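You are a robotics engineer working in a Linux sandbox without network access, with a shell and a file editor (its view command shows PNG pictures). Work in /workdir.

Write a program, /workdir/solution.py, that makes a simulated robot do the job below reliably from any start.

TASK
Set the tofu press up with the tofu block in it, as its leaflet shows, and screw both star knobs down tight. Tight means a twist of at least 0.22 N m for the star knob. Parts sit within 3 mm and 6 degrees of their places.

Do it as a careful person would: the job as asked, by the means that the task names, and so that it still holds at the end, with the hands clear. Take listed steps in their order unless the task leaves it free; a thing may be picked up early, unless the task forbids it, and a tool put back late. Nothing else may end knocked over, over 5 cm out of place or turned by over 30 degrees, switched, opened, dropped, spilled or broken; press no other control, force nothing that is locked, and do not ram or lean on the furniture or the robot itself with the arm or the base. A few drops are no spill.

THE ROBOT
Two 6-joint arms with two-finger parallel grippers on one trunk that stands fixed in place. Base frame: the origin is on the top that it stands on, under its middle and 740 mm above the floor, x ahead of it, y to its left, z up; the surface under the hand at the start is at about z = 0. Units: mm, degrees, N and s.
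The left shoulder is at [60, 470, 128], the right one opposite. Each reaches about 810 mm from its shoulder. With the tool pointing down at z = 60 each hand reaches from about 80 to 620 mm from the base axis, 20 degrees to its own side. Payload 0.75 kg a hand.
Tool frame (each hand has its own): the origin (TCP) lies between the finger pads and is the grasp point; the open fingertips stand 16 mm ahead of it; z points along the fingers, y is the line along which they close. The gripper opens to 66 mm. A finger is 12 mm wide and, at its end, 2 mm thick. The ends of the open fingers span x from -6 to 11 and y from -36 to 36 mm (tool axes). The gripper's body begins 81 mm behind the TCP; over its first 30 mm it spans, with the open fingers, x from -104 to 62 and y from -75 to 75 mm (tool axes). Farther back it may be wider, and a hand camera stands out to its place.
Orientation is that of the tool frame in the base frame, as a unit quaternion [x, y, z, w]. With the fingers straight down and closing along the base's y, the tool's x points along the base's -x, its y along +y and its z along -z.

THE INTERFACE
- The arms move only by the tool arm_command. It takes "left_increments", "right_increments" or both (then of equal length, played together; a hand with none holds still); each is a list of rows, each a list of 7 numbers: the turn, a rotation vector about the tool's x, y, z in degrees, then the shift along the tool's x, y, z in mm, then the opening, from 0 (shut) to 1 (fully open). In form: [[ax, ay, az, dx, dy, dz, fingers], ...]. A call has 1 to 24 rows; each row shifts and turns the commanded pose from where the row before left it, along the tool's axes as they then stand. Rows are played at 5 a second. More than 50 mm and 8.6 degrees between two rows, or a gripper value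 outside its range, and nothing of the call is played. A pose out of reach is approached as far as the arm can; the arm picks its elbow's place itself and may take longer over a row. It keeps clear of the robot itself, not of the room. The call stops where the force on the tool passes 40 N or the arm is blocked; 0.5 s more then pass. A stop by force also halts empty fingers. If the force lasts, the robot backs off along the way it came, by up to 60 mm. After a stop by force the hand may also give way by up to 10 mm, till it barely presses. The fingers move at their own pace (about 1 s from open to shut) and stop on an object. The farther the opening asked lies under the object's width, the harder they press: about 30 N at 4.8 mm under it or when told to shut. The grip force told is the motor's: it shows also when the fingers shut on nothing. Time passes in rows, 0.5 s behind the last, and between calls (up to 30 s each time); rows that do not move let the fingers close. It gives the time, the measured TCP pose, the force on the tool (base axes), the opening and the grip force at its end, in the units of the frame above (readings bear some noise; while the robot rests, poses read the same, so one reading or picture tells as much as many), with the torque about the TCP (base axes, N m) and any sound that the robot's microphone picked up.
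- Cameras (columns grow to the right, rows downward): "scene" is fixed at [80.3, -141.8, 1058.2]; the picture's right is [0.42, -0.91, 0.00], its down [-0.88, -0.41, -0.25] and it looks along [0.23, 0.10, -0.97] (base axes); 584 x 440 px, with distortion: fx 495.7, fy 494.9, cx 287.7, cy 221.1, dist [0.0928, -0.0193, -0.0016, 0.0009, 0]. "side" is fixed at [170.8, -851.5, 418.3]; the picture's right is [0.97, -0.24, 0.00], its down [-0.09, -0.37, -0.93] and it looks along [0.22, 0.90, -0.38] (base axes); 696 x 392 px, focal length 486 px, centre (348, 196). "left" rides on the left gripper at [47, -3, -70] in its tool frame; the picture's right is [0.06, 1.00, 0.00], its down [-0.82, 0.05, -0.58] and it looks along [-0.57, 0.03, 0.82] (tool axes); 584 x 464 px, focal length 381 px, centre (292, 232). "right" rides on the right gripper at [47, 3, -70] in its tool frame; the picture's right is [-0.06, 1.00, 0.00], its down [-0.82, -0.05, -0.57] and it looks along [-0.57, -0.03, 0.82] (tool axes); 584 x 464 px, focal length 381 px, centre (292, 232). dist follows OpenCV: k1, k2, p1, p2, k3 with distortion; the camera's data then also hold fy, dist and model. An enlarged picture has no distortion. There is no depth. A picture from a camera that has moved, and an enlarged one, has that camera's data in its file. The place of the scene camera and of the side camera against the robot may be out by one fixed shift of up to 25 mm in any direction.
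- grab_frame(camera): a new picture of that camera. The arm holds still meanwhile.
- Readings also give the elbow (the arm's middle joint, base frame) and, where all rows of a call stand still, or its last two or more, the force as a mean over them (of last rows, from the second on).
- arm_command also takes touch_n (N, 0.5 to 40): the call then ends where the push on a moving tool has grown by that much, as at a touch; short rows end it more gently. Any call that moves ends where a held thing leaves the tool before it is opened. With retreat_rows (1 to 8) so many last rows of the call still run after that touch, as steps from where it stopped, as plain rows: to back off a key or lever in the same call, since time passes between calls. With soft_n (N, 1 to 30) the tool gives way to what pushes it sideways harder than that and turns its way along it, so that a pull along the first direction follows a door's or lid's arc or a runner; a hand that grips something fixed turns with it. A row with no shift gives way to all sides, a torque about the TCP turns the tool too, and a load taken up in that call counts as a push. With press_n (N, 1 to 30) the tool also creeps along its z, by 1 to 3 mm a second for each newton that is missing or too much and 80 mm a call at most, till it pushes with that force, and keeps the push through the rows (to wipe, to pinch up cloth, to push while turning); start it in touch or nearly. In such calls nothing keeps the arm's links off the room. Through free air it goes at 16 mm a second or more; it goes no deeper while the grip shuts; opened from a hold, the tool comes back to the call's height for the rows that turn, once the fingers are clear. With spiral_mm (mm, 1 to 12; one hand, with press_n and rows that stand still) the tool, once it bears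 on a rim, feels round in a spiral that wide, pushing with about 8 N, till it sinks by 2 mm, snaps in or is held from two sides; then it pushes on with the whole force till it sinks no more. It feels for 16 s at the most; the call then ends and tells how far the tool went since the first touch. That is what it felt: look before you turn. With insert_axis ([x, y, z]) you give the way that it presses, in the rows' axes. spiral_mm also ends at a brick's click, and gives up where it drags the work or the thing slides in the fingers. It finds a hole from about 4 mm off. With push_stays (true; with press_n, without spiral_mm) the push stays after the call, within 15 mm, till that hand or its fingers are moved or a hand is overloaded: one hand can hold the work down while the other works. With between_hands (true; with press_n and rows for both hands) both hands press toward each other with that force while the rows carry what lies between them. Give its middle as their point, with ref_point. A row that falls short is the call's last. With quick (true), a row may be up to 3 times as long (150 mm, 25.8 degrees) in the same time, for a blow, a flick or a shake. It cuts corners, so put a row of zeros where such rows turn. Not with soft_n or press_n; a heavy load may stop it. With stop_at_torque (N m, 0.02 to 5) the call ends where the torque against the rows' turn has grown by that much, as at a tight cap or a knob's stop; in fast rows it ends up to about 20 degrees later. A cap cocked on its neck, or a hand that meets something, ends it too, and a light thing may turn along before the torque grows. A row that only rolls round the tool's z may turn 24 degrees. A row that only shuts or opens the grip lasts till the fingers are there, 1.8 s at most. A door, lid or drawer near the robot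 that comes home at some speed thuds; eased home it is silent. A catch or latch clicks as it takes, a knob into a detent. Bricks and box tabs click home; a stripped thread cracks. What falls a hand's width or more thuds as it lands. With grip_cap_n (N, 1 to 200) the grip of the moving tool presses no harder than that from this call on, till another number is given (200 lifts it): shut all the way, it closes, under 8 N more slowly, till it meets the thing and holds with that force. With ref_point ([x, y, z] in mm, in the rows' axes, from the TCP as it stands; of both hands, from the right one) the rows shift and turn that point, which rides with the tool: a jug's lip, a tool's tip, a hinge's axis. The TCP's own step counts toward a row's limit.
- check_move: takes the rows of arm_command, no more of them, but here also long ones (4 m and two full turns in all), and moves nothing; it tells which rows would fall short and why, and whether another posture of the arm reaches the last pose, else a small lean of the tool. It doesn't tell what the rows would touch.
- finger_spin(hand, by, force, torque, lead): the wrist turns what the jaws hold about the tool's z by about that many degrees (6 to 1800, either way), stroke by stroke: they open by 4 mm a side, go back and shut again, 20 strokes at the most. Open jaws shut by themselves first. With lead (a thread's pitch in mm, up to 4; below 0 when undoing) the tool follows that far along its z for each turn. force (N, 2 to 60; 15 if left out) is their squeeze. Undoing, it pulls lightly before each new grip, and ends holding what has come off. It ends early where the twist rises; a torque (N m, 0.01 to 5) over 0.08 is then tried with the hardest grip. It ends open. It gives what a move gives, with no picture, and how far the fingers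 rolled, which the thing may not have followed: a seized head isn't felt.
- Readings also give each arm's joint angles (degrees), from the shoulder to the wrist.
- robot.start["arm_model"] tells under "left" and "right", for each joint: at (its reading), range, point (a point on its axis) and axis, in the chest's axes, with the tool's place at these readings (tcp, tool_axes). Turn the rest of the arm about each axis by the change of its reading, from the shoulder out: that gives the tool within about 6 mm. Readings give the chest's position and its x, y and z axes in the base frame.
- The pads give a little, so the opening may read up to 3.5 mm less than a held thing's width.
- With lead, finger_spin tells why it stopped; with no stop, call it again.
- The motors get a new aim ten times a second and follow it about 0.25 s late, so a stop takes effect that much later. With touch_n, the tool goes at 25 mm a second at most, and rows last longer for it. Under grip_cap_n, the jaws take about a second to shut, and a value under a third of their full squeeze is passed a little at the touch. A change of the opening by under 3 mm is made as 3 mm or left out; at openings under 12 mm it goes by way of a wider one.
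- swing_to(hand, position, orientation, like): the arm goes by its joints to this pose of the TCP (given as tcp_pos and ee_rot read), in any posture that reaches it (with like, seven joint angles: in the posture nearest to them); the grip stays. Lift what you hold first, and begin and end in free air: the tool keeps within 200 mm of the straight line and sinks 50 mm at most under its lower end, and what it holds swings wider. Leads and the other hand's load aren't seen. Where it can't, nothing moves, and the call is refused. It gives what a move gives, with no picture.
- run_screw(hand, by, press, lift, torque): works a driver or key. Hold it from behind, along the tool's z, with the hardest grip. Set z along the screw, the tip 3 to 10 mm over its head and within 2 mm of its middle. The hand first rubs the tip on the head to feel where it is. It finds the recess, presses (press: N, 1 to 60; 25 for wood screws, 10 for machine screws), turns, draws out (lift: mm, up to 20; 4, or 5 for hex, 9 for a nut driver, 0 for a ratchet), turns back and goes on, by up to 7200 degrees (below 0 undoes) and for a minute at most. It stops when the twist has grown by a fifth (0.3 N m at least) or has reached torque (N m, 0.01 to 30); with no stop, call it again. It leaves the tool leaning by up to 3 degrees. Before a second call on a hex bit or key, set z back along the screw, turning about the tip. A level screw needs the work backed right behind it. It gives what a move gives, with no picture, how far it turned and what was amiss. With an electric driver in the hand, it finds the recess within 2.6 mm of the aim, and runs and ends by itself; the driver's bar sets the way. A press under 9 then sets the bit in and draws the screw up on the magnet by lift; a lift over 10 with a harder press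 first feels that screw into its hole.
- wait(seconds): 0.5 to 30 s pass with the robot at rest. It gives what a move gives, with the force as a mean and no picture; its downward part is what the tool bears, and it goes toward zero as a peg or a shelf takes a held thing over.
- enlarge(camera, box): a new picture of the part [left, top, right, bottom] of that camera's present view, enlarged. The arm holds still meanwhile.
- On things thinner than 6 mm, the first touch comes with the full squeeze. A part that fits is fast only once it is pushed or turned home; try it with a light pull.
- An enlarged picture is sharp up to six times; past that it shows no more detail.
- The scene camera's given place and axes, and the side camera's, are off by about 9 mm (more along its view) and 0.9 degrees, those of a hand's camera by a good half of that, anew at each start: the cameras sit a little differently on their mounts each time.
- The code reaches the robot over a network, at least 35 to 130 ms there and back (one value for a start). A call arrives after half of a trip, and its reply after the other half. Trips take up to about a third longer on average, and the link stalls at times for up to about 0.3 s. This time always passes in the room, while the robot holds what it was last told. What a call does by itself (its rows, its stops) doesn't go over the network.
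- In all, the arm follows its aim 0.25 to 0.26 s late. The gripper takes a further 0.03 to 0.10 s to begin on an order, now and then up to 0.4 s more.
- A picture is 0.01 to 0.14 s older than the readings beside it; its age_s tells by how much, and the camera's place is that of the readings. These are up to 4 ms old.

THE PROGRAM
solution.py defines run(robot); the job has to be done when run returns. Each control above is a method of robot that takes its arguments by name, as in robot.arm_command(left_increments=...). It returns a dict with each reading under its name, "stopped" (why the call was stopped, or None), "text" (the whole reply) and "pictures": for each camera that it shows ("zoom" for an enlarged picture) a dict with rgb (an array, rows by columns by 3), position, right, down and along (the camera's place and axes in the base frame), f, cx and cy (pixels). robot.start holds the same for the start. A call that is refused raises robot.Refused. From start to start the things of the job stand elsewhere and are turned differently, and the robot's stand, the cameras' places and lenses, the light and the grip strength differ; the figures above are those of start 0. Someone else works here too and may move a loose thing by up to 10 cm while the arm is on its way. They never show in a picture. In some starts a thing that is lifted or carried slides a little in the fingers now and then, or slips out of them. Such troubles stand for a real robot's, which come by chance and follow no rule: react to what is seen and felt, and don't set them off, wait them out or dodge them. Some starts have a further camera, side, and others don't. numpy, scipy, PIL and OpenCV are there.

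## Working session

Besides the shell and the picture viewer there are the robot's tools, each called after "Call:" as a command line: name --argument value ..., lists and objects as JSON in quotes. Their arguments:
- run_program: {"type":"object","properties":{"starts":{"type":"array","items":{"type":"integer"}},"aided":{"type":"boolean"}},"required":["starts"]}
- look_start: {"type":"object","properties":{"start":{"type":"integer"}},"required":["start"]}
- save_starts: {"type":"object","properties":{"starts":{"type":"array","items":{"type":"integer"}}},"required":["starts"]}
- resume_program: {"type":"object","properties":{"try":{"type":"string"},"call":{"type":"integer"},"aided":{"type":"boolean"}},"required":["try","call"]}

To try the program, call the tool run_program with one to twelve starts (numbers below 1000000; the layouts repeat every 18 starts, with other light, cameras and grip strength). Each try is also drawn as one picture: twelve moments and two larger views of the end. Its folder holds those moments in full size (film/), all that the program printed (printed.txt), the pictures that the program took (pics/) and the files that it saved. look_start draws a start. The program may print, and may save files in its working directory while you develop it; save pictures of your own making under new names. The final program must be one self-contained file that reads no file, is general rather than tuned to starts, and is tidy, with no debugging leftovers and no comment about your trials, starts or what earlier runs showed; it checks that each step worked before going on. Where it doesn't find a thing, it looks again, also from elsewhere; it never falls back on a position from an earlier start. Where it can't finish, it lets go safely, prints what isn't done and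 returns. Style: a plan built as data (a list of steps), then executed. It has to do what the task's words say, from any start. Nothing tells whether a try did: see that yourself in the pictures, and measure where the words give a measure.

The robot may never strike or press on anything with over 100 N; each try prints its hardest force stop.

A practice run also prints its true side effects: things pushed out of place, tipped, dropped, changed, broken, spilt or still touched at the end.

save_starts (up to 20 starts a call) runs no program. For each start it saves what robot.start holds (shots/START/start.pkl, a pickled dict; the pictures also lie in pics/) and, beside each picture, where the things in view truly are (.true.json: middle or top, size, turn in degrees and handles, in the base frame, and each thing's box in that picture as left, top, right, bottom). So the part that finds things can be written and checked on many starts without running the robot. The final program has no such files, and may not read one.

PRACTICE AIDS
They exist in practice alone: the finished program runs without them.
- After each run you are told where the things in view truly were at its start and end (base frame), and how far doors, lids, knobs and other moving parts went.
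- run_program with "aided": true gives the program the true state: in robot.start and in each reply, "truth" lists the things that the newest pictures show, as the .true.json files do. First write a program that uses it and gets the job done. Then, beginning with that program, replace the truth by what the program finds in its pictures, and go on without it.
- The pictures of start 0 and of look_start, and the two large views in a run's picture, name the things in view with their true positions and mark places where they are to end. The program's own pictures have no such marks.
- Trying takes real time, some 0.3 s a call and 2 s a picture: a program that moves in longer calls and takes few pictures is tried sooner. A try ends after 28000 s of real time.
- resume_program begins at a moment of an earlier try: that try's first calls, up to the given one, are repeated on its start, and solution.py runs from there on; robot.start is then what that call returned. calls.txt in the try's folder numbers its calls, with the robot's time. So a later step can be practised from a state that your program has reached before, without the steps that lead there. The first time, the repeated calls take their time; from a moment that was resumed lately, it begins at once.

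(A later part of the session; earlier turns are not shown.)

```bash
cd /workdir && cat src/e_belief.py src/f_rig.py
```

```text
# ---------------------------------------------------------------- what is known, and how surely

class Belief:
    """One Kalman filter over the errors of the arms, the cameras and the parts, six numbers to a block."""

    SIZE = 6 * 21

    def __init__(self):
        self.cov, self.correctors = np.zeros((self.SIZE, self.SIZE)), []

    def claim(self, correct, cov):
        block = slice(6 * len(self.correctors), 6 * len(self.correctors) + 6)
        self.correctors.append(correct)
        self.cov[block, block] = cov
        return block

    def loosen(self, block, cov, keep=1.0):
        self.cov[block] *= keep
        self.cov[:, block] *= keep
        self.cov[block, block] += cov

    def update(self, jacobian, fit):
        gain = self.cov @ jacobian.T @ np.linalg.inv(fit.prior)
        change = gain @ step_between(fit.expected, fit.pose)
        self.cov += np.diag((0.04 * change) ** 2) - gain @ (fit.prior - fit.cov) @ gain.T
        self.cov = (self.cov + self.cov.T) / 2
        for correct, step in zip(self.correctors, change.reshape(-1, 6)):
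            correct(step)


class Node:
    """A part or a camera whose pose is estimated. It rides on its parent, where it has one."""

    def __init__(self, belief, local, cov, parent=None, shape=None):
        self.belief, self.local, self.parent, self.shape = belief, local, parent, shape
        self.block = belief.claim(self.correct, cov)

    @property
    def pose(self):
        return self.local if self.parent is None else self.parent.pose @ self.local

    def correct(self, step):
        self.local = moved(self.local, step)

    def parent_axes(self):
        return np.eye(6) if self.parent is None else np.kron(np.eye(2), self.parent.pose[:3, :3])

    def jacobian(self, at):
        """How the errors turn this node and shift the point of it that lies at the given place."""
        out = np.zeros((6, Belief.SIZE)) if self.parent is None else self.parent.jacobian(at)
        out[:, self.block] += lever(at - self.pose[:3, 3]) @ self.parent_axes()
        return out

    def put(self, pose, cov, parent=None):
        """Forgets what was known and starts from this pose; cov is given in world axes."""
        self.parent = parent
        self.local = pose if parent is None else inverse(parent.pose) @ pose
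        self.belief.loosen(self.block, self.parent_axes().T @ cov @ self.parent_axes(), keep=0)

    def loosen(self, cov):
        self.belief.loosen(self.block, self.parent_axes().T @ cov @ self.parent_axes())

    def fit(self, views, others=(), near=None):
        """Matches the shape to views that one camera took from one place."""
        eye, pose = views[0].eye, self.pose
        jacobian = self.jacobian(pose[:3, 3]) - eye.jacobian(pose[:3, 3])
        seen = np.vstack([Outline(view, self, others, 20).points for view in views])
        middle = seen.mean(0) if len(seen) else pose[:3, 3]
        sight = middle - eye.pose[:3, 3]
        noise = spread(0.12, 0.12, 0.08, 0.08)
        noise[3:, 3:] += np.outer(sight, sight) * 0.003 ** 2
        carry = lever(pose[:3, 3] - middle)
        prior = jacobian @ self.belief.cov @ jacobian.T + carry @ noise @ carry.T
        fit = Fit(self.shape, pose, prior, views, others, near=near)
        fit.accept = lambda: self.belief.update(jacobian, fit)
        return fit


class Part(Node):
    """One of the things of the job; found says whether its pose is known at all."""

    def __init__(self, belief, kind):
        super().__init__(belief, np.eye(4), np.zeros((6, 6)), shape=kind.shape)
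        self.kind, self.name, self.found = kind, kind.name, False

    def outline_points(self):
        return apply(self.pose, self.shape.cloud)


class Posture:
    """Where an arm's joints lie when its tool has a given pose."""

    UPPER, FORE, HAND = 305.8, 300.0, 200.0

    def __init__(self, shoulder, tool):
        self.shoulder, self.tool = shoulder, tool
        along = tool[:3, 2]
        self.wrist = tool[:3, 3] - self.HAND * along
        line = self.wrist - shoulder
        self.span, self.bearing = norm(line), float(np.arctan2(line[1], line[0]))
        sideways = heading(self.bearing + np.pi / 2)
        part = (self.UPPER ** 2 - self.FORE ** 2 + self.span ** 2) / (2 * self.span)
        rise = np.sqrt(max(self.UPPER ** 2 - part ** 2, 0))
        self.elbow = shoulder + (part * line + rise * np.cross(line, sideways)) / self.span
        fore = unit(self.wrist - self.elbow)
        hinge = unit(np.cross(fore, along))
        hinge = hinge if hinge @ sideways >= 0 else -hinge
        self.twist = float(np.arctan2(np.cross(sideways, hinge) @ fore, sideways @ hinge))
        self.pitch = float(np.arctan2(np.cross(fore, along) @ hinge, fore @ along))
        self.roll = float(np.arctan2(np.cross(hinge, tool[:3, 1]) @ along, hinge @ tool[:3, 1]))
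        self.axes = np.array([Z, sideways, sideways, fore, hinge, along])
        self.points = np.array([shoulder, shoulder, self.elbow, self.wrist, self.wrist, self.wrist])

    def bent(self, angles):
        """The tool's pose with each joint turned by so much more."""
        pose = self.tool
        for vector, point in zip((self.axes * angles[:, None])[::-1], self.points[::-1]):
            pose = turned_about(pose, vector, point)
        return pose

    def jacobian(self, at):
        return np.vstack([self.axes.T, np.cross(self.axes, at - self.points).T])

    def strain(self):
        """Under 1 where the joints have room to spare; grows toward their limits."""
        outward = (self.wrist - self.shoulder) @ heading(self.bearing)
        return max((self.span - 520) / 76, (260 - self.span) / 90, (170 - outward) / 90, abs(self.roll) / (165 * DEG),
                   abs(self.twist) / (80 * DEG), abs(self.pitch - 69 * DEG) / (52 * DEG), abs(self.bearing) / (135 * DEG))

    def links(self):
        """Points along the arm's links."""
        along = np.linspace(0, 1, 7)[:, None]
        return np.vstack([self.shoulder + along * (self.elbow - self.shoulder), self.elbow + along * (self.wrist - self.elbow),
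                          self.wrist + along[:5] * (self.tool[:3, 3] - self.wrist)])


class Arm:
    """An arm whose joints truly stand off their readings, by a fixed offset and a slack that changes as it moves."""

    OFFSET = np.diag(np.square([1.3, 1.0, 2.5, 2.5, 2.5, 2.5]) * DEG ** 2)
    SLACK = np.diag(np.square([0.07, 0.07, 0.1, 0.15, 0.2, 0.15]) * DEG ** 2)

    def __init__(self, belief, name, start):
        self.belief, self.name = belief, name
        self.side = 1 if name == "left" else -1
        self.shoulder = np.array(start["chest position"], float) + start["arm_model"][name]["point"][1]
        self.offset, self.slack, self.read = np.zeros(6), np.zeros(6), None
        self.offset_block = belief.claim(lambda step: self.correct(step, 0), self.OFFSET)
        self.slack_block = belief.claim(lambda step: self.correct(0, step), self.SLACK)
        self.note(start)
        mount = inverse(self.read) @ camera_pose(start["pictures"][name])
        self.camera = Node(belief, mount, spread(0.45, 0.45, 4.5, 4.5), self)
        picture = start["pictures"][name]
        self.optics = (float(picture["f"]), np.array([picture["cx"], picture["cy"]]), 2 * np.array([picture["cx"], picture["cy"]]))
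        self.fingers = Node(belief, np.eye(4), spread(0.3, 0.3, 0.5, 0.5), self, finger_outline(FULL_GAP))
        self.opening, self.held, self.grip, self.held_gap = FULL_GAP, None, None, 0.0

    def correct(self, offset, slack):
        self.offset, self.slack = self.offset + offset, self.slack + slack
        self.pose = Posture(self.shoulder, self.read).bent(self.offset + self.slack)
        self.posture = Posture(self.shoulder, self.pose)

    def jacobian(self, at):
        out = np.zeros((6, Belief.SIZE))
        out[:, self.offset_block] = out[:, self.slack_block] = self.posture.jacobian(at)
        return out

    def note(self, reply):
        read = frame(Rotation.from_quat(reply[self.name + "_ee_rot"]).as_matrix(), reply[self.name + "_tcp_pos"])
        step = np.zeros(6) if self.read is None else step_between(self.read, read)
        keep = np.exp(-norm(step[3:]) / 350 - norm(step[:3]) / (80 * DEG))
        self.belief.loosen(self.slack_block, (1 - keep ** 2) * self.SLACK, keep)
        self.read, self.gap = read, float(reply[self.name + "_finger_gap"])
        self.force = np.array(reply[self.name + "_contact_force"], float)
        self.twist = float(np.array(reply[self.name + "_ft_torque"]) @ read[:3, 2])
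        self.correct(0, (keep - 1) * self.slack)

    def release(self):
        """Ends the hold, and gives the part that was held."""
        part, self.held = self.held, None
        part.put(part.pose, spread(0.7, 1.5, 1.5, 1.0))
        part.shape = part.kind.shape
        return part

    def reading_for(self, pose):
        """What the tool reads when it truly has this pose."""
        return Posture(self.shoulder, pose).bent(-self.offset - self.slack)


# ---------------------------------------------------------------- moving and looking

WALL_BEHIND_LEAFLET = 205.0
BEARING = 9.0  # N upward on the tool: clearly more than the joints' friction shows


class Setback(Exception):
    """A step did not work out and may be tried again."""


class Rig:
    """The robot with its two arms and its cameras, and the things that stand in their way."""

    def __init__(self, robot):
        self.robot, self.belief = robot, Belief()
        self.arms = [Arm(self.belief, name, robot.start) for name in ("left", "right")]
        self.scene = Node(self.belief, camera_pose(robot.start["pictures"]["scene"]), spread(1.0, 1.0, 12, 14))
        self.inventory = [Part(self.belief, kind) for kind in INVENTORY]
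        self.leaflet, self.base = self.inventory[:2]
        self.fixtures = [Body(column_shape((108, 50), (84, 110)), np.eye(4)),
                         Body(column_shape((56, 700)), frame(turn(-Y * 17 * DEG), Z * 100))]
        self.fixtures += [Body(column_shape((216, 14), (135, 90)), flat(*arm.shoulder[:2])) for arm in self.arms]

    @property
    def parts(self):
        return [part for part in self.inventory if part.found and (self.base.found or part.parent is not self.base)]

    def other(self, arm):
        return self.arms[arm is self.arms[0]]

    def call(self, control, **arguments):
        reply = getattr(self.robot, control)(**arguments)
        for arm in self.arms:
            arm.note(reply)
        return reply

    def play(self, arm, rows, **options):
        for first in range(0, len(rows), 24):
            reply = self.call("arm_command", **{arm.name + "_increments": rows[first:first + 24]}, **options)
            if arm.held and (arm.gap < max(0.8, arm.held_gap - 4) or "left the tool" in (reply["stopped"] or "")):
                self.note("  LOST", arm.held.name, arm.pose[:3, 3], arm.gap, reply["stopped"], reply.get("sound"))
                part = arm.release()
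                part.found = False
                raise Setback("the " + part.name + " slipped out of the fingers")
            if reply["stopped"]:
                break
        return reply

    def row(self, arm, start=np.eye(4), end=np.eye(4)):
        step = inverse(start) @ end
        return [*map(float, turn_of(step[:3, :3]) / DEG), *map(float, step[:3, 3]), arm.opening / FULL_GAP]

    def follow(self, arm, poses, stride=35.0, **options):
        """Moves the tool through true poses, in rows of at most stride mm."""
        rows, last = [], arm.read
        for goal in map(arm.reading_for, poses):
            start, step = last, step_between(last, goal)
            count = int(max(norm(step[3:]) / stride, norm(step[:3]) / (8 * DEG))) + 1
            for k in range(1, count + 1):
                now = moved(start, step * k / count)
                rows.append(self.row(arm, last, now))
                last = now
        return self.play(arm, rows, **options)

    def settle(self, arm, goal, within=1.0, rounds=8):
        """Works off what sag and friction leave between the tool and its goal, unless the tool bears on something."""
        for gain in [1.0] + [0.7] * (rounds - 1):
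            step = step_between(arm.pose, goal)
            if arm.force[2] > BEARING or (norm(step[3:5]) < within and abs(step[5]) < within + 1
                                          and norm(step[:3]) < (0.3 + 0.4 * within) * DEG):
                break
            self.follow(arm, [moved(arm.pose, gain * step)], stride=10)

    def set_fingers(self, arm, gap, **options):
        arm.opening = float(np.clip(gap, 0, FULL_GAP))
        return self.play(arm, [self.row(arm)] * 3, **options)

    # ---- looking

    def view(self, camera, box=None):
        """A picture from the scene camera or from an arm's, whole or of a part of it."""
        name, eye = ("scene", camera) if camera is self.scene else (camera.name, camera.camera)
        if box is None:
            return View(self.robot.grab_frame(camera=name)["pictures"][name], eye)
        return View(self.robot.enlarge(camera=name, box=box)["pictures"]["zoom"], eye)

    def close_up(self, camera, whole, points, margin=25):
        """An enlarged picture of the points, or the whole one where that gains little."""
        pixels = whole.project(points)
        pixels = pixels[whole.inside(pixels, -30)]
        if not len(pixels):
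            return whole
        low, high = (pixels.min(0) - margin).clip(0), np.minimum(pixels.max(0) + margin, whole.size)
        share = max(((high - low) / whole.size).max(), 0.2)
        if share > 0.75:
            return whole
        size = np.round(share * whole.size)
        corner = ((low + high - size) / 2).clip(0, whole.size - size)
        return self.view(camera, [int(v) for v in (*corner, *(corner + size))])

    def screens(self, part, eye):
        """Everything that may hide the part from this camera."""
        hands = [Body(finger_shape(round(arm.gap), 1.5) if eye is arm.camera else hand_shape(round(arm.gap)), arm.pose)
                 for arm in self.arms]
        return hands + [Body(p.shape, p.pose) for p in self.parts if p is not part]

    def shows(self, part, view):
        """Whether enough of the part should be in the view to measure it."""
        return len(Outline(view, part, self.screens(part, view.eye))) >= 25

    def observe(self, part, view, least=0.55, near=None):
        """Matches the part to the view and, where it agrees well enough, learns from it."""
        fit = part.fit([view], self.screens(part, view.eye), near)
        good = fit.share >= least and fit.count >= 15 and fit.surprise < 40
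        self.trace(part, view, fit, good)
        if good:
            fit.accept()
        return good

    def doubt(self, part, eye):
        """How many mm the part may be off, as the camera sees it."""
        at = part.pose[:3, 3]
        jacobian = (part.jacobian(at) - eye.jacobian(at))[3:]
        return float(np.sqrt(np.trace(jacobian @ self.belief.cov @ jacobian.T)))

    def look(self, camera, part, whole=None, least=0.55):
        """Measures the part in an enlarged picture; where its place is uncertain, in the whole picture first."""
        whole = whole or self.view(camera)
        doubt = self.doubt(part, whole.eye)
        if doubt > 7 and not self.observe(part, whole, least):
            return False
        return self.observe(part, self.close_up(camera, whole, part.outline_points(), 12 + 5 * min(doubt, 7)), least)

    def trace(self, part, view, fit, good):
        pass

    def note(self, *words):
        print(*words)

    def viewpoint(self, arm, target, facing, elevation, distance):
        """The tool pose from which the hand's camera sees the target a little beyond the fingertips."""
        rot = pointing_down(facing, 66 * DEG - elevation)
        eye = target - distance * (np.cos(elevation) * heading(facing) - np.sin(elevation) * Z)
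        return frame(rot, eye - rot @ arm.camera.local[:3, 3])

    # ---- keeping clear

    def room(self, arm, pose, gap=None, ignore=(), load=None, alone=False):
        """How far the arm, and a load given in the tool frame, keep from everything with the tool at this pose."""
        hand = Body(hand_shape(round(arm.opening if gap is None else gap)), pose)
        links = Posture(arm.shoulder, pose).links()
        movers = [hand] if load is None else [hand, Body(load.shape, pose @ load.pose)]
        least = min(30.0, apply(pose, hand.shape.cloud[hand.shape.cloud[:, 2] < 0])[:, 2].min())
        for thing in self.parts + self.fixtures:
            if thing is not arm.held and thing not in ignore:
                body = Body(thing.shape, thing.pose)
                least = min(least, *(clearance(mover, body) for mover in movers),
                            body.shape.distance(apply(inverse(body.pose), links[5:14]), 75) - 45)
        if self.leaflet.found:
            least = min(least, WALL_BEHIND_LEAFLET - apply(inverse(self.leaflet.pose) @ pose, hand.shape.cloud)[:, 0].max())
        if alone:
            return least
        other = self.other(arm)
        apart = np.linalg.norm(links[:, None] - other.posture.links(), axis=2).min()
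        return min(least, apart - 110, clearance(hand, Body(hand_shape(round(other.gap)), other.pose), 45) - 15)

    def within_reach(self, arm, pose):
        """The pose, with the fingers leaning outward as far as is needed to reach it."""
        for _ in range(30):
            posture = Posture(arm.shoulder, pose)
            if posture.span < 592 and posture.pitch < 116 * DEG:
                break
            pose = turned_about(pose, -posture.axes[1] * 2 * DEG, pose[:3, 3])
        return pose

    def sweep(self, arm, start, end, curved):
        """Poses from start to end along which the wrist rolls evenly, so that it stays off its stops."""
        first, last = Posture(arm.shoulder, start), Posture(arm.shoulder, end)
        a, b = start[:3, 3] - arm.shoulder, end[:3, 3] - arm.shoulder
        count = int(max(norm(b - a) / 30, abs(last.roll - first.roll) / (14 * DEG),
                        norm(end[:3, 2] - start[:3, 2]) / (7 * DEG))) + 1
        poses = []
        for share in np.arange(1, count) / count:
            point = a + share * (b - a)
            if curved:
                point[:2] = unit(point[:2]) * (norm(a[:2]) + share * (norm(b[:2]) - norm(a[:2])))
            along = unit(start[:3, 2] + share * (end[:3, 2] - start[:3, 2]))
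            across = unit(np.cross(along, start[:3, 0]))
            pose = self.within_reach(arm, frame(np.column_stack([np.cross(across, along), across, along]), arm.shoulder + point))
            roll = first.roll + share * (last.roll - first.roll)
            poses.append(pose @ frame(turn(Z * (roll - Posture(arm.shoulder, pose).roll))))
        return poses + [end]

    def route(self, arm, goal):
        """The lowest way up, across and down to the goal that keeps clear of everything."""
        start, load = arm.pose, arm.held and Body(arm.held.shape, arm.held.local)
        margin = min(22.0, *(self.room(arm, pose, load=load) - 2 for pose in (start, goal)))
        floor, best = max(start[2, 3], goal[2, 3]), (-np.inf, None)
        for height, curved in itertools.product((0, 130, 170, 205, 240, 290, 340), (False, True)):
            if 0 < height < floor + 10:
                continue
            corners = [start, *(self.within_reach(arm, shifted(p, Z * (height - p[2, 3]))) for p in (start, goal) if height), goal]
            poses = [p for a, b in zip(corners, corners[1:]) for p in self.sweep(arm, a, b, curved)]
            spare = np.inf
            for pose in poses[:-1]:
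                away = min(norm(pose[:2, 3] - end[:2, 3]) for end in (start, goal))
                spare = min(spare, self.room(arm, pose, load=load) - min(22.0, margin + 0.4 * away),
                            100 * (1.08 - Posture(arm.shoulder, pose).strain()))
                if spare < best[0]:
                    break
            if spare >= 0:
                return poses
            best = max(best, (spare, poses), key=lambda entry: entry[0])
        if best[0] < -14:
            self.note("NOWAY", best[0], start[:3, 3], goal[:3, 3], [(round(self.room(arm, p, load=load)), round(Posture(arm.shoulder, p).strain(), 2)) for p in best[1]])
            raise Setback("there is no clear way for the " + arm.name + " arm")
        return best[1]

    def travel(self, arm, goal, within=3.0):
        reply = self.follow(arm, self.route(arm, goal), stride=22.0 if arm.held else 40.0)
        if reply["stopped"]:
            raise Setback("the " + arm.name + " arm was stopped: " + reply["stopped"])
        self.settle(arm, goal, within)

    def rise(self, arm, height):
        self.follow(arm, [self.within_reach(arm, shifted(arm.pose, Z * height * k / 3)) for k in (1, 2, 3)], stride=10)

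    def park(self, arm):
        pose = frame(pointing_down(arm.side * 16 * DEG), arm.shoulder + (170, arm.side * 50, 172))
        if norm(arm.pose[:3, 3] - pose[:3, 3]) > 40:
            self.travel(arm, pose, within=25)

    def viewpoints(self, arm, target, facing, swings, elevations, distances, room=20):
        """The poses, out of those tried, from which the arm can freely look at the target."""
        for swing, elevation, distance in itertools.product(swings, elevations, distances):
            pose = self.viewpoint(arm, target, facing + swing * DEG, elevation * DEG, distance)
            if Posture(arm.shoulder, pose).strain() < 1 and self.room(arm, pose, FULL_GAP) > room:
                yield pose

    def vantage(self, arm, parts, target):
        """The pose from which the arm's camera would best measure all of these parts, if there is one."""
        options = []
        for pose in self.viewpoints(arm, target, bearing(arm.shoulder, target), range(-100, 101, 25), (22, 36, 50), (270, 340), 26):
            lens = Lens(Body(None, pose @ arm.camera.local), *arm.optics)
            hands = [Body(finger_shape(round(FULL_GAP), 1.5), pose), Body(hand_shape(round(self.other(arm).gap)), self.other(arm).pose)]
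            blur = sum(Outline(lens, part, hands + [p for p in self.parts if p is not part], 12).blur(90) for part in parts)
            options.append((blur + 0.3 * max(0, Posture(arm.shoulder, pose).strain()) ** 4, pose))
        return cheapest(options, (0, None))[1]
```

```bash
cd /workdir && cat src/g_survey.py src/h_handler.py
```

```text
# ---------------------------------------------------------------- finding the parts

class Surveyor(Rig):
    def wake(self):
        """Finds each hand's camera by its fingertips, takes the arms out of sight, and learns where everything is."""
        for arm in self.arms:
            self.follow(arm, [self.within_reach(arm, shifted(arm.pose, Z * max(5.0, 270 - arm.pose[2, 3])))])
        for arm in self.arms:
            self.park(arm)
            for _ in range(3):
                fit = arm.fingers.fit([self.view(arm)])
                if fit.share > 0.7:
                    fit.accept()
                    break
                self.follow(arm, [arm.pose @ frame(turn(Z * 50 * DEG))])
        self.survey()
        if not self.base.found:
            raise Setback("the base is nowhere to be seen")
        for arm in self.arms:
            self.calibrate(arm)

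    def calibrate(self, arm):
        """Learns the arm's errors from views of the base from several sides."""
        target, seen = self.base.pose[:3, 3] + Z * 30, 0
        for swing, elevation in ((0, 60), (75, 68), (-75, 68), (0, 38), (0, 80), (40, 50), (-40, 50), (120, 75), (-120, 75)):
            poses = self.viewpoints(arm, target, bearing(arm.shoulder, target), [swing], [elevation], (350, 310, 400), 28)
            for pose in itertools.islice(poses, seen < 5):
                self.travel(arm, pose, within=12)
                seen += self.look(arm, self.base)
        self.park(arm)
        if seen < 2:
            raise Setback("the " + arm.name + " hand does not see the base")

    def missing(self):
        return [part for part in self.inventory if not part.found]

    def survey(self, from_above=True):
        """Looks for all that is missing: from above, and then from the hands."""
        if from_above:
            self.find(self.scene)
        for (x, y), arm in itertools.product(((300, 250), (130, 140), (380, 40), (480, 300), (110, 290), (300, 460)), self.arms):
            if not self.missing():
                break
            target = np.array([x, arm.side * y, 0.0])
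            poses = self.viewpoints(arm, target, bearing(arm.shoulder, target), (0, 40, -40, 80, -80), (70, 82, 58), (400, 350))
            for pose in itertools.islice(poses, 1):
                self.travel(arm, pose, within=15)
                self.find(arm)
                self.park(arm)

    def review(self, parts):
        """Looks from above whether these parts still lie where they did, and finds those that do not."""
        whole = self.view(self.scene)
        for part in parts:
            part.loosen(spread(0, 0.5, 1.5, 0))
        unseen = {part: part.pose for part in parts if not self.look(self.scene, part, whole, least=0.5)}
        for part in unseen:
            part.found = False
        self.find(self.scene)
        for part, pose in unseen.items():
            if not part.found:
                part.put(pose, spread(0.5, 3, 5, 1))
                part.found = True
        self.survey(from_above=False)

    def find(self, camera):
        whole = self.view(camera)
        tiles = functools.cache(lambda: self.tiles(camera, whole))
        for kind in {id(part.kind): part.kind for part in self.missing()}.values():
            views = tiles() if kind.round else [whole]
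            found = sorted((s for view in views for s in sightings(view, *kind.sign, count=10 if kind.round else 20)),
                           key=lambda sighting: -sighting[0])
            tried = []
            for score, pose in found:
                wanted = [part for part in self.missing() if part.kind is kind]
                if not wanted or score < 0.25 or len(tried) == (8 if kind.round else 3):
                    break
                if not self.taken(pose[:3, 3], whole.eye) and all(norm(pose[:3, 3] - p) > 12 for p in tried):
                    tried.append(pose[:3, 3])
                    self.note("  candidate", kind.name, round(score, 2), pose[:2, 3], round(yaw_of(pose) / DEG))
                    self.verify(camera, whole, wanted[0], pose)

    def tiles(self, camera, whole):
        """Enlarged pictures that together cover the camera's view."""
        count = 3 if camera is self.scene else 2
        size = np.round(whole.size * 1.15 / count)
        corners = itertools.product(*(np.linspace(0, room, count) for room in whole.size - size))
        return [self.view(camera, [int(v) for v in (*corner, *(corner + size))]) for corner in corners]

    def taken(self, point, eye):
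        """Whether what shows at this point of the table belongs to something already known."""
        for thing in self.parts + self.fixtures:
            back = inverse(thing.pose)
            low, high = thing.shape.bounds
            local = apply(back, point)
            if np.all((local[:2] > low[:2] - 4) & (local[:2] < high[:2] + 4)):
                return True
            if thing in self.parts and hidden(local[None], apply(back, eye.pose[:3, 3]), thing.shape.solids)[0]:
                return True
        return False

    def verify(self, camera, whole, part, pose):
        """Takes a sighting for the part if the part's whole shape matches an enlarged picture of it."""
        kind = part.kind
        pose = flat(*pose[:2, 3], yaw_of(pose), kind.foot)
        if kind is BASE and self.base.pose[:3, 0] @ pose[:3, 0] < 0:
            pose = pose @ flat(0, 0, np.pi)
        view = self.close_up(camera, whole, apply(pose, kind.shape.cloud), 14)
        for angle in (0, 24, 48) if kind is KNOB else (0,):
            part.put(pose @ flat(0, 0, angle * DEG), spread(2, 10, 40, 25) if kind is LEAFLET else spread(0.05, 10, 40, 0.5 + kind.foot / 2))
            near = spread(0.3, 8 if kind is KNOB else 2, 2 if kind.round else 4, 1.5)
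            part.found = True
            part.found = self.observe(part, view, 0.4 if kind is LEAFLET else 0.6, near)
            if part.found:
                part.loosen(spread(0, 0.5, 2, 0))
                return


# ---------------------------------------------------------------- taking and carrying parts

Hold = namedtuple("Hold", "cost arm grip local")
NO_HOLD = Hold(np.inf, None, None, None)
LIFT = 40.0
NO_CAP, GENTLE_CAPS = 200, (6.0, 6.6, 7.2, 7.8, 8.4)  # N; the gripper's friction takes about 2 N of it


def tool_in_part(grip, lean):
    """Pose of the tool in the part's frame; the lower corner of a leaning fingertip stays at the grip's height."""
    rot = pointing_down(grip.facing, lean)
    dip = max(-7.6 * rot[2, 0], 3.5 * rot[2, 0])
    return frame(rot, grip.tip + Z * dip - rot @ [0.5, 0, FINGERTIP] + heading(grip.facing) * 4 * np.tan(lean))


class Handler(Surveyor):
    # ---- choosing how to hold a part

    def effort(self, arm, poses):
        """What it costs the arm to take these poses; infinite beyond its joints' reach."""
        postures = [Posture(arm.shoulder, pose) for pose in poses]
        strain = max(posture.strain() for posture in postures)
        return np.inf if strain > 1 else 2 * max(strain, 0) ** 4 + 0.15 * postures[0].roll ** 2

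    def crowding(self, arm, poses, gap, part):
        room = min(self.room(arm, pose, gap, [part], alone=True) for pose in poses)
        return np.inf if room < 1.5 else 3 * max(0.0, 1 - room / 16) ** 2

    def best_landing(self, arm, part, grip, local, seat, rise):
        """The best of the ways in which a part held like this can stand on the seat, as (cost, pose of the part)."""
        options = []
        for angle in range(0, 360, 15) if part.kind.round else (0, 180):
            turned = seat @ flat(0, 0, angle * DEG)
            poses = [shifted(turned @ local, Z * height) for height in (8 if part.kind is COLLAR else 0, rise)]
            options.append((self.effort(arm, poses), turned, poses))
        best = (np.inf, None)
        for effort, turned, poses in sorted(options, key=lambda option: option[0]):
            if effort < best[0]:
                best = cheapest([best, (effort + self.crowding(arm, poses, grip.width + 8, part), turned)])
        return best

    def best_hold(self, part, seat, rise, arms=None, pose=None):
        """The cheapest way to take the part from where it is, or from the given pose, and to put it on the seat."""
        pose, options = part.pose if pose is None else pose, []
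        for arm, grip, lean in itertools.product(arms or self.arms, part.kind.grips, range(-30, 37, 6)):
            local = tool_in_part(grip, lean * DEG)
            poses = [pose @ local, shifted(pose @ local, Z * LIFT)]
            cost = grip.cost + (abs(lean) / 16) ** 1.5 * (1 if lean > 0 else 1.3) + self.effort(arm, poses)
            options.append((cost, arm, grip, lean, local, poses))
        best, landed = NO_HOLD, {}
        for cost, arm, grip, lean, local, poses in sorted(options, key=lambda option: option[0]):
            if cost >= best.cost:
                break
            key = (arm, lean, part.kind.round or id(grip))
            if key not in landed:
                landed[key] = self.best_landing(arm, part, grip, local, seat, rise)[0]
            cost += landed[key]
            if cost < best.cost:
                cost += self.crowding(arm, poses, min(FULL_GAP, grip.width + part.kind.spare), part)
            best = cheapest([best, Hold(cost, arm, grip, local)])
        return best

    def free_spots(self, part):
        """Poses on the table at which the part would stand well clear of everything else."""
        others = [Body(thing.shape, thing.pose) for thing in self.parts + self.fixtures if thing is not part]
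        yaws = [0] if part.kind.round else range(0, 180, 45)
        spots = [flat(x, y, yaw * DEG) for x in range(110, 500, 30) for y in range(-300, 280, 30) for yaw in yaws]
        spots = [spot for spot in spots if not self.taken(spot[:3, 3], self.scene)]
        return (spot for spot in sorted(spots, key=lambda s: max(norm(s[:2, 3] - a.shoulder[:2]) for a in self.arms))
                if all(clearance(Body(part.shape, spot), other, 30) >= 30 for other in others))

    def best_relay(self, part, seat, rise, worth):
        """A free spot to which one hand can bring the part for a better hold, as (hold for bringing it, spot)."""
        best = (worth, NO_HOLD, None)
        for spot in itertools.islice(self.free_spots(part), 14):
            cost = self.best_hold(part, seat, rise, pose=spot).cost
            if cost < best[0]:
                first = self.best_hold(part, spot, LIFT)
                best = cheapest([best, (cost + 0.4 * first.cost, first, spot)])
        return best[1:]

    # ---- taking a part

    def inspect(self, arm, part, facing):
        """Looks at the part from some way off, and from another side where the first look fails."""
        target, size = apply(part.pose, Z * part.kind.height / 2), norm(np.subtract(*part.shape.bounds))
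        for swings in ((0, 40, -40), (90, -90, 135, -135, 180)):
            poses = self.viewpoints(arm, target, facing, swings, (62, 48, 78, 36), (200 + 0.6 * size, 280 + 0.6 * size))
            for pose in itertools.islice(poses, 1):
                self.travel(arm, pose, within=12)
                if self.look(arm, part):
                    return True
        return False

    def steer(self, arm, goal, heights):
        """Comes straight down by stages, so that each one works off the error of the last."""
        for height in heights:
            reply = self.follow(arm, [shifted(goal(), Z * height)], stride=7)
            if reply["stopped"] or (height > 5 and arm.force[2] > BEARING + 6):
                raise Setback("the " + arm.name + " hand met something on its way down")

    def play_in_grip(self, arm, slide):
        """How far the held part may have moved between the pads, as a covariance; slide is in mm and degrees."""
        carry = lever(arm.held.pose[:3, 3] - arm.pose[:3, 3]) @ np.kron(np.eye(2), arm.pose[:3, :3])
        sizes = np.array([0.3 * DEG, DEG, 0.3 * DEG, 1, 0.15, 1]) * slide
        return carry @ np.diag(sizes ** 2) @ carry.T

    def shut_on(self, arm, part, grip):
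        """Shuts the fingers and, where they meet the part's width, lets the part ride on the hand."""
        soft = part.kind is TOFU
        for cap in GENTLE_CAPS if soft else [NO_CAP]:
            self.set_fingers(arm, 0, grip_cap_n=cap)
            if not soft or np.mean([self.play(arm, [self.row(arm)] * rows)[arm.name + "_grip_force"] for rows in (3, 1)]) > 5.1:
                break
        self.note("  grip", part.name, arm.gap, cap, (inverse(arm.pose) @ part.pose)[:3, 3], arm.force)
        if not max(0.8, grip.width - (15 if soft else 5)) < arm.gap < grip.width + 2.5:
            self.leave(arm, grip.width + part.kind.spare)
            raise Setback("the fingers missed the " + part.name)
        arm.held, arm.grip, arm.held_gap = part, grip, arm.gap
        if soft:
            part.shape = tofu_shape(arm.gap + 0.3)

    def take(self, part, hold):
        arm, kind = hold.arm, part.kind

        def goal():
            return part.pose @ hold.local

        above = kind.height - hold.grip.tip[2]
        self.travel(arm, shifted(goal(), Z * (above + 25)))
        part.loosen(spread(0, 0.5, 1.0, 0))
        if not self.look(arm, part):
            raise Setback("the " + part.name + " is not where it was")
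        self.set_fingers(arm, hold.grip.width + kind.spare)
        self.settle(arm, shifted(goal(), Z * (above + 8)), within=1.5, rounds=4)
        self.steer(arm, goal, [height for height in (22, 14, 8, 4, 1) if height < above + 4])
        self.settle(arm, goal(), within=1.0, rounds=6)
        self.shut_on(arm, part, hold.grip)
        local = inverse(arm.pose) @ part.pose
        local[1, 3] = inverse(hold.local)[1, 3]
        part.put(arm.pose @ local, spread(1.5, 8 if kind is KNOB else 1.5, 1.0, 1.0), arm)
        self.rise(arm, LIFT)
        self.clear_press(arm)
        self.check_load(arm)

    def clear_press(self, arm):
        """Draws the hand straight up until it and its load are over the rods, where they are at the press."""
        for _ in range(12):
            points = arm.held.outline_points() if arm.held else apply(arm.pose, [(0, 0, FINGERTIP)])
            local = apply(inverse(self.base.pose), points)
            inside = np.all(np.abs(local[:, :2]) < (112, 70), axis=1)
            if not inside.any() or local[:, 2].min() > ROD_TOP + 8:
                break
            self.rise(arm, 15)

    def check_load(self, arm, wholes=None):
        """Measures how the part now sits in the fingers; wholes gives a picture for each camera that is to look."""
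        part = arm.held
        views = [self.close_up(camera, whole, part.outline_points(), 45)
                 for camera, whole in (wholes or {arm: self.view(arm)}).items()]
        for slide, enough in ((1.2, all), (6, any)):
            part.loosen(self.play_in_grip(arm, slide))
            if enough([self.observe(part, view, near=self.play_in_grip(arm, slide + 4)) for view in views]):
                self.note("  load", (inverse(arm.pose) @ part.pose)[:3, 3], round(tilt_of(part.pose) / DEG, 1), arm.gap)
                return
        raise Setback("the " + part.name + " has shifted in the fingers")

    def fetch(self, parts, seat, rise):
        """Gets one of the parts into a hand that can put it on the seat, by way of the table if need be."""
        for _ in range(3):
            _, hold, part = cheapest((hold.cost, hold, part) for part in parts for hold in [self.best_hold(part, seat, rise)])
            goal = (seat, rise)
            if hold.cost > (3.5 if part.kind.round else 5.5):
                for each in sorted(parts, key=lambda each: norm(each.pose[:3, 3] - seat[:3, 3])):
                    first, spot = self.best_relay(each, seat, rise, hold.cost - 1.0)
                    if first.arm:
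                        hold, part, goal = first, each, (spot, LIFT)
                        break
            if not hold.arm:
                break
            self.park(self.other(hold.arm))
            if not self.inspect(hold.arm, part, yaw_of(part.pose) + hold.grip.facing):
                part.found = False
                raise Setback("the " + part.name + " is not where it was")
            hold = self.best_hold(part, *goal, arms=[hold.arm])
            if hold.arm:
                self.note("hold", part.name, hold.arm.name, round(hold.cost, 2), hold.grip.tip, hold.grip.facing / DEG, "lean", round(-np.arcsin(hold.local[2, 0]) / DEG), "" if goal[0] is seat else ("relay", goal[0][:2, 3]))
                self.take(part, hold)
                if goal[0] is seat:
                    return hold.arm
                self.put_down(hold.arm, goal[0])
        raise Setback("no hand can take the " + parts[0].name + " to its place")

    # ---- setting a part down

    def bring(self, arm, seat, rise):
        """Carries the held part over its seat; gives a function for the tool pose that would seat it."""
        part = arm.held
        _, turned = self.best_landing(arm, part, arm.grip, inverse(part.local), seat(), rise)
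        if turned is None:
            raise Setback("the " + part.name + " sits awkwardly in the fingers")
        twist, closing = inverse(seat()) @ turned, (turned @ inverse(part.local))[:3, 1]

        def goal():
            pose = seat() @ twist @ inverse(part.local)
            if part.kind.round:
                pose = turned_about(pose, Z * np.cross(pose[:3, 1], closing)[2], seat()[:3, 3])
            return pose

        self.travel(arm, shifted(goal(), Z * rise))
        return goal

    def lower(self, arm, goal, depth):
        """Lets the tool down in small steps to this height over the goal, or until the held part bears."""
        lag = 0.0
        while lag < 11 and arm.force[2] < BEARING:
            step = step_between(arm.pose, goal())
            if -step[5] < depth + 0.5 or (-step[5] < 1.2 and lag > 3):
                break
            sideways = step[3:5] * max(0.0, 1 - 0.6 / (norm(step[3:5]) + 1e-6))
            before = arm.pose[2, 3]
            self.follow(arm, [moved(arm.pose, np.r_[0.5 * step[:3], sideways, -2.0])], stride=2)
            lag = max(0.0, lag + 2 - (before - arm.pose[2, 3]))
            self.note("  down", arm.pose[:3, 3] - goal()[:3, 3], arm.force, round(lag, 1))

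    def touch_down(self, arm, goal):
        self.settle(arm, shifted(goal(), Z * 3), within=1.0, rounds=6)
        self.lower(arm, goal, -2)

    def leave(self, arm, gap):
        """Opens the fingers a little, draws the hand up, and then opens them fully."""
        if arm.held:
            arm.release()
        self.set_fingers(arm, gap)
        self.rise(arm, 45)
        self.set_fingers(arm, FULL_GAP, grip_cap_n=NO_CAP)

    def put_down(self, arm, spot):
        part, goal = arm.held, self.bring(arm, lambda: spot, LIFT)
        self.check_load(arm)
        self.steer(arm, goal, (20, 9, 4))
        self.touch_down(arm, goal)
        self.leave(arm, arm.grip.width + 12)
        part.put(flat(*part.pose[:2, 3], yaw_of(part.pose), spot[2, 3]), spread(0.3, 3, 4, 0.5))

    def unload(self, arm):
        """Sets whatever the hand holds down on a free spot, by feel."""
        part = arm.held
        _, spot = cheapest((self.best_landing(arm, part, arm.grip, inverse(part.local), spot, LIFT)[0], spot)
                           for spot in itertools.islice(Handler.free_spots(self, part), 40))
        goal = self.bring(arm, lambda: spot, LIFT)
        self.steer(arm, goal, [22])
        self.lower(arm, goal, -2)
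        self.leave(arm, arm.grip.width + 12)
        part.loosen(spread(1, 5, 6, 3))
```

```bash
cd /workdir && cat exp/dev.py exp/run.py exp/t_knob.py exp/p.py; cat kl lg
```

```text
import time,pickle,sys
np.set_printoptions(precision=2,suppress=True,linewidth=170)
def draw(view,bodies,others=(),within=1.5):
    im=(view.rgb*view.tint).clip(0,255).astype(np.uint8)[:,:,::-1].copy()
    for b in bodies:
        o=Outline(view,b,others)
        if not len(o): continue
        for p,a in zip(o.pixels,o.agreement(within)):
            cv2.circle(im,tuple(int(round(v*16)) for v in p),14,(255,60,0) if a else (0,0,255),-1,cv2.LINE_AA,4)
    return im
NFIT=[0];LOGF=open("fits.txt","w")
def trace(self,part,view,fit,good):
    s=step_between(fit.expected,fit.pose);NFIT[0]+=1
    cam=view.eye.parent.name if view.eye.parent else 'scene'
    LOGF.write(f"fit{NFIT[0]:03d} {cam} {part.name} {'ok' if good else 'BAD'} sh {fit.share:.2f} n {fit.count} sur {fit.surprise:.1f} rot {s[:3]/DEG} pos {s[3:]}{true_of(self,part,fit)}\n");LOGF.flush()
    cv2.imwrite(f'fit{NFIT[0]:03d}.jpg',draw(view,[Body(part.shape,fit.pose)],self.screens(part,view.eye)),[cv2.IMWRITE_JPEG_QUALITY,80])
Rig.trace=trace
def note(self,*w):
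    print(*w);LOGF.write('# '+' '.join(map(str,w))+'\n');LOGF.flush()
Rig.note=note

def true_of(g,part,fit):
    r=getattr(g.robot,'last',None)
    if not r or part is g.leaflet: return ''
    t=r['truth'];t=t['things'] if isinstance(t,dict) else t
    c=apply(fit.pose,Z*part.kind.height/2)
    t=[x for x in t if x['name']=={'base':'press base'}.get(part.name,part.name)]
    if not t: return ''
    x=min(t,key=lambda x:norm(c-x['centre']))
    return f" TRUE-est {(x['centre']-c).round()} tilt {x.get('tilt')}"+(f" {x['size']}" if part.kind is TOFU else '')

def heights(self):
    r=getattr(self.robot,'last',None)
    if not r: return ''
    t=r['truth'];t=t['things'] if isinstance(t,dict) else t
    return ' '.join(x['name'].split()[-1][:3]+'%d'%x['foot_top_z'][0] for x in t if x['name'].split()[-1] in('board','sleeve','knob'))
Rig.heights=heights
import traceback,base64,zlib,os
NAMES={'base':'press base','leaflet':'tofu press leaflet'}
RESUME=None
class Counted:
    def __init__(s,robot,n=0): s.robot=robot;s.n=n;s.start=robot.start;s.Refused=robot.Refused;s.last=None
    def __getattr__(s,k):
        f=getattr(s.robot,k)
        def g(**a):
            s.n+=1;r=f(**a)
            if 'truth' in r and r['truth']: s.last=r
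            return r
        return g
def snapshot(g):
    nodes=[g.scene]+g.inventory+[n for a in g.arms for n in(a.camera,a.fingers)]
    start={k:v for k,v in g.robot.start.items() if k not in('pictures','truth')}
    start['pictures']={c:{k:v for k,v in p.items() if k!='rgb'} for c,p in g.robot.start['pictures'].items()}
    return dict(n=g.robot.n,start=start,cov=g.belief.cov,locals=[n.local for n in nodes],child=[p.parent is g.base for p in g.inventory],found=[p.found for p in g.inventory],
        arms=[(a.offset,a.slack,a.read,a.gap,a.opening) for a in g.arms],seated={k:g.inventory.index(p) for k,p in g.seated.items()})
def restore(robot,d):
    r=Counted(robot,d['n']);r.start=d['start'];g=Job(r)
    nodes=[g.scene]+g.inventory+[n for a in g.arms for n in(a.camera,a.fingers)]
    for n,l in zip(nodes,d['locals']): n.local=l
    for p,c,f in zip(g.inventory,d['child'],d['found']): p.parent=g.base if c else None;p.found=f
    for a,v in zip(g.arms,d['arms']): a.offset,a.slack,a.read,a.gap,a.opening=v;a.correct(0,0)
    g.belief.cov=d['cov'];g.seated={k:g.inventory[i] for k,i in d['seated'].items()}
    g.call('wait',seconds=0.5)
    return g
def run(robot):
    first=0
    if RESUME: first,d=pickle.loads(zlib.decompress(base64.b64decode(RESUME)));g=restore(robot,d)
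    else: g=Job(Counted(robot))
    try:
        if not RESUME: g.wake()
        g.note('PARTS',[(p.name.split()[-1],p.pose[:2,3].round().tolist()) for p in g.parts])
        for i,step in list(enumerate(PLAN))[first:]:
            pickle.dump((i,snapshot(g)),open(f'state{i}.pkl','wb'))
            g.note('==',i,step.words,'call',g.robot.n,'cpu',round(time.process_time()))
            if not g.carry_out(step): g.note('GAVE UP');break
    except Exception: traceback.print_exc(file=sys.stdout,limit=-3)
    try:
        for a in g.arms: g.park(a)
    except Exception: pass
    robot.grab_frame(camera='scene');print(' '*2500)
def truths(self):
    t=self.robot.last['truth'];t=t['things'] if isinstance(t,dict) else t
    return ' | '.join(f"{x['name'].split()[-1]} {x['foot_top_z']} t{x.get('tilt')}"+(f" {x['size']} {x['centre']}" if 'tofu b' in x['name'] else '') for x in t if x['name'].split()[-1] in('block','board','sleeve','knob'))
def side(self,arm):
    target=apply(self.base.pose,(0,0,80))
    for f in sorted((90,-90),key=lambda f:abs(wrap(yaw_of(self.base.pose)+f*DEG-bearing(arm.shoulder,target)))):
        for pose in itertools.islice(self.viewpoints(arm,target,yaw_of(self.base.pose)+f*DEG,(0,15,-15,30,-30,45,-45,60,-60),(12,18,25,32),(300,260,340,220),15),1):
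            self.travel(arm,pose,within=12);return
def t_look(self,step):
    for arm in self.arms: self.park(arm)
    arm=self.arms[1]
    side(self,arm);w=self.view(arm);self.close_up(arm,w,apply(self.base.pose,[(x,0,z) for x in(-110,110) for z in(20,150)]));self.note('TRUTH',truths(self))
    self.park(arm)
L=PLAN[0]._replace(action=t_look,words='look')
def one(self,step):
    self.screw(step._replace(height=self.seated[KNOB.name,step.rod].local[2,3]-0.4))
A=PLAN[12]._replace(action=one);B=PLAN[13]._replace(action=one)
def back(self,step):
    knob=self.seated[KNOB.name,step.rod];hold,angle=self.best_stroke(knob)
    arm,facing=hold.arm,yaw_of(knob.local)-angle
    def goal():
        spin=facing+wrap(yaw_of(knob.local)-facing,NOTCH)
        return frame(self.base.pose[:3,:3]@turn(Z*spin),knob.pose[:3,3])@hold.local
    self.park(self.other(arm));self.travel(arm,shifted(goal(),Z*35));self.track_knob(arm,knob)
    self.set_fingers(arm,KNOB_GAP);self.steer(arm,goal,(20,10,3))
    for _ in range(step.height):
        self.track_knob(arm,knob);self.settle(arm,goal(),within=1.0,rounds=5);self.set_fingers(arm,0)
        log=[]
        for k in range(5): self.wind(arm,knob.pose[:3,3],-2*DEG);log.append(round(arm.twist,2))
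        self.wind(arm,knob.pose[:3,3],-angle+10*DEG,THREAD_PITCH);self.note('NOTE back',log,round(arm.twist,2),self.heights())
        self.set_fingers(arm,KNOB_GAP)
        knob.put(self.base.pose@flat(step.rod*ROD_AT,0,yaw_of(knob.local)+angle,knob.local[2,3]+THREAD_PITCH*angle/(2*np.pi)),spread(0.7,5,0.3,0.7),self.base)
        self.wind(arm,knob.pose[:3,3],angle)
    self.leave(arm,KNOB_GAP)
def BACK(i,n): return PLAN[i]._replace(action=back,height=n,words='back')
def t_push(self,step):
    board=self.seated[BOARD.name,0]
    for arm in self.arms: self.park(arm)
    eye,arm=self.arms[1],self.arms[0]
    side(self,eye)
    def gauge(tag):
        w=self.view(eye);self.observe(self.base,w,least=0.4);board.loosen(spread(0.3,0.2,0.3,2));self.observe(board,w,least=0.4)
        self.note('NOTE',tag,'board',round(board.local[2,3],2),'tool',round(arm.pose[2,3],1),'F',round(arm.force[2],1),truths(self)[:70])
    gauge('free')
    poses=[frame(pointing_down(yaw_of(self.base.pose)+f*DEG,l*DEG),apply(board.pose,(0,0,34+16))) for l in(0,10,20) for f in range(0,360,30)]
    goal=cheapest([(self.effort(arm,[p])-0.05*self.room(arm,p,0,[board]),p) for p in poses])[1]
    self.set_fingers(arm,0);self.travel(arm,shifted(goal,Z*45));self.steer(arm,lambda:goal,(20,10,4));self.settle(arm,shifted(goal,Z*3));gauge('over')
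    for n in step.height:
        self.play(arm,[self.row(arm)]*12,press_n=n,push_stays=True);gauge(n)
    self.rise(arm,40);gauge('off');self.call('wait',seconds=10);gauge('later')
    self.set_fingers(arm,FULL_GAP);self.park(arm);self.park(eye)
def PUSH(*ns): return PLAN[0]._replace(action=t_push,height=ns,words='push')
def t_poke(self,step):
    part=self.seated.get((BOARD.name,0)) or self.seated.get((TOFU.name,0)) or self.loose(TOFU)[0]
    for arm in self.arms: self.park(arm)
    arm=self.arms[0]
    poses=[frame(pointing_down(yaw_of(self.base.pose)+f*DEG,l*DEG),apply(part.pose,(0,0,part.kind.height+16))) for l in(0,10,20) for f in range(0,360,30)]
    goal=cheapest([(self.effort(arm,[p])-0.05*self.room(arm,p,0,[part]),p) for p in poses])[1]
    self.set_fingers(arm,0);self.travel(arm,shifted(goal,Z*45));self.steer(arm,lambda:goal,(20,10,4));self.settle(arm,shifted(goal,Z*3))
    log=[]
    for n in step.height:
        self.play(arm,[self.row(arm)]*12,press_n=n,push_stays=True);log.append((n,round(float(arm.pose[2,3]-goal[2,3]),1),round(float(arm.force[2]),1)))
    self.note('NOTE poke',part.name,log)
    self.rise(arm,60);self.set_fingers(arm,FULL_GAP);self.park(arm)
def POKE(*ns): return PLAN[0]._replace(action=t_poke,height=ns,words='poke')
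def t_spin(self,step):
    knob=self.seated[KNOB.name,step.rod];hold,angle=self.best_stroke(knob)
    arm,facing=hold.arm,yaw_of(knob.local)-angle/2
    def goal():
        spin=facing+wrap(yaw_of(knob.local)-facing,NOTCH)
        return frame(self.base.pose[:3,:3]@turn(Z*spin),knob.pose[:3,3])@hold.local
    self.park(self.other(arm));self.travel(arm,shifted(goal(),Z*35));self.track_knob(arm,knob)
    self.set_fingers(arm,KNOB_GAP);self.steer(arm,goal,(20,10,3));self.settle(arm,goal(),within=1.0,rounds=5)
    for k in range(step.height):
        r=self.call('finger_spin',hand=arm.name,by=720,force=20,torque=0.3,lead=1.25);self.view(arm)
        self.note('NOTE spin',r['text'].split('\n')[-1][:260],'|',r['stopped'],self.heights())
    self.leave(arm,KNOB_GAP)
def SPIN(i,n): return PLAN[i]._replace(action=t_spin,height=n,words='spin')
def t_again(self,step):
    del self.seated[BOARD.name,0];self.recover();self.thread(step)
AGAIN=PLAN[3]._replace(action=t_again,words='again')
PLAN=PLAN[:3]+[PLAN[3],AGAIN,PUSH(2,4,5)]
#!/bin/bash
grep "TRUTH\|turned\|# ==\|Setback\|NOTE" runs/$1/fits.txt | sed 's/  */ /g; s/F \[[^]]*\]//; s/base \[[^]]*\]//' | cut -c1-${2:-330}; sed 's/ *$//' runs/$1/printed.txt | grep -A12 Traceback | grep -v '^ *[~^]*$' | cut -c1-200
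#!/bin/bash
# lg RUN [lines]: tail of fits + traceback
tail -n ${2:-30} runs/$1/fits.txt | cut -c1-230 | sed 's/  */ /g'
sed 's/ *$//' runs/$1/printed.txt | grep -A12 Traceback | grep -v '^ *[~^]*$' | cut -c1-200
```

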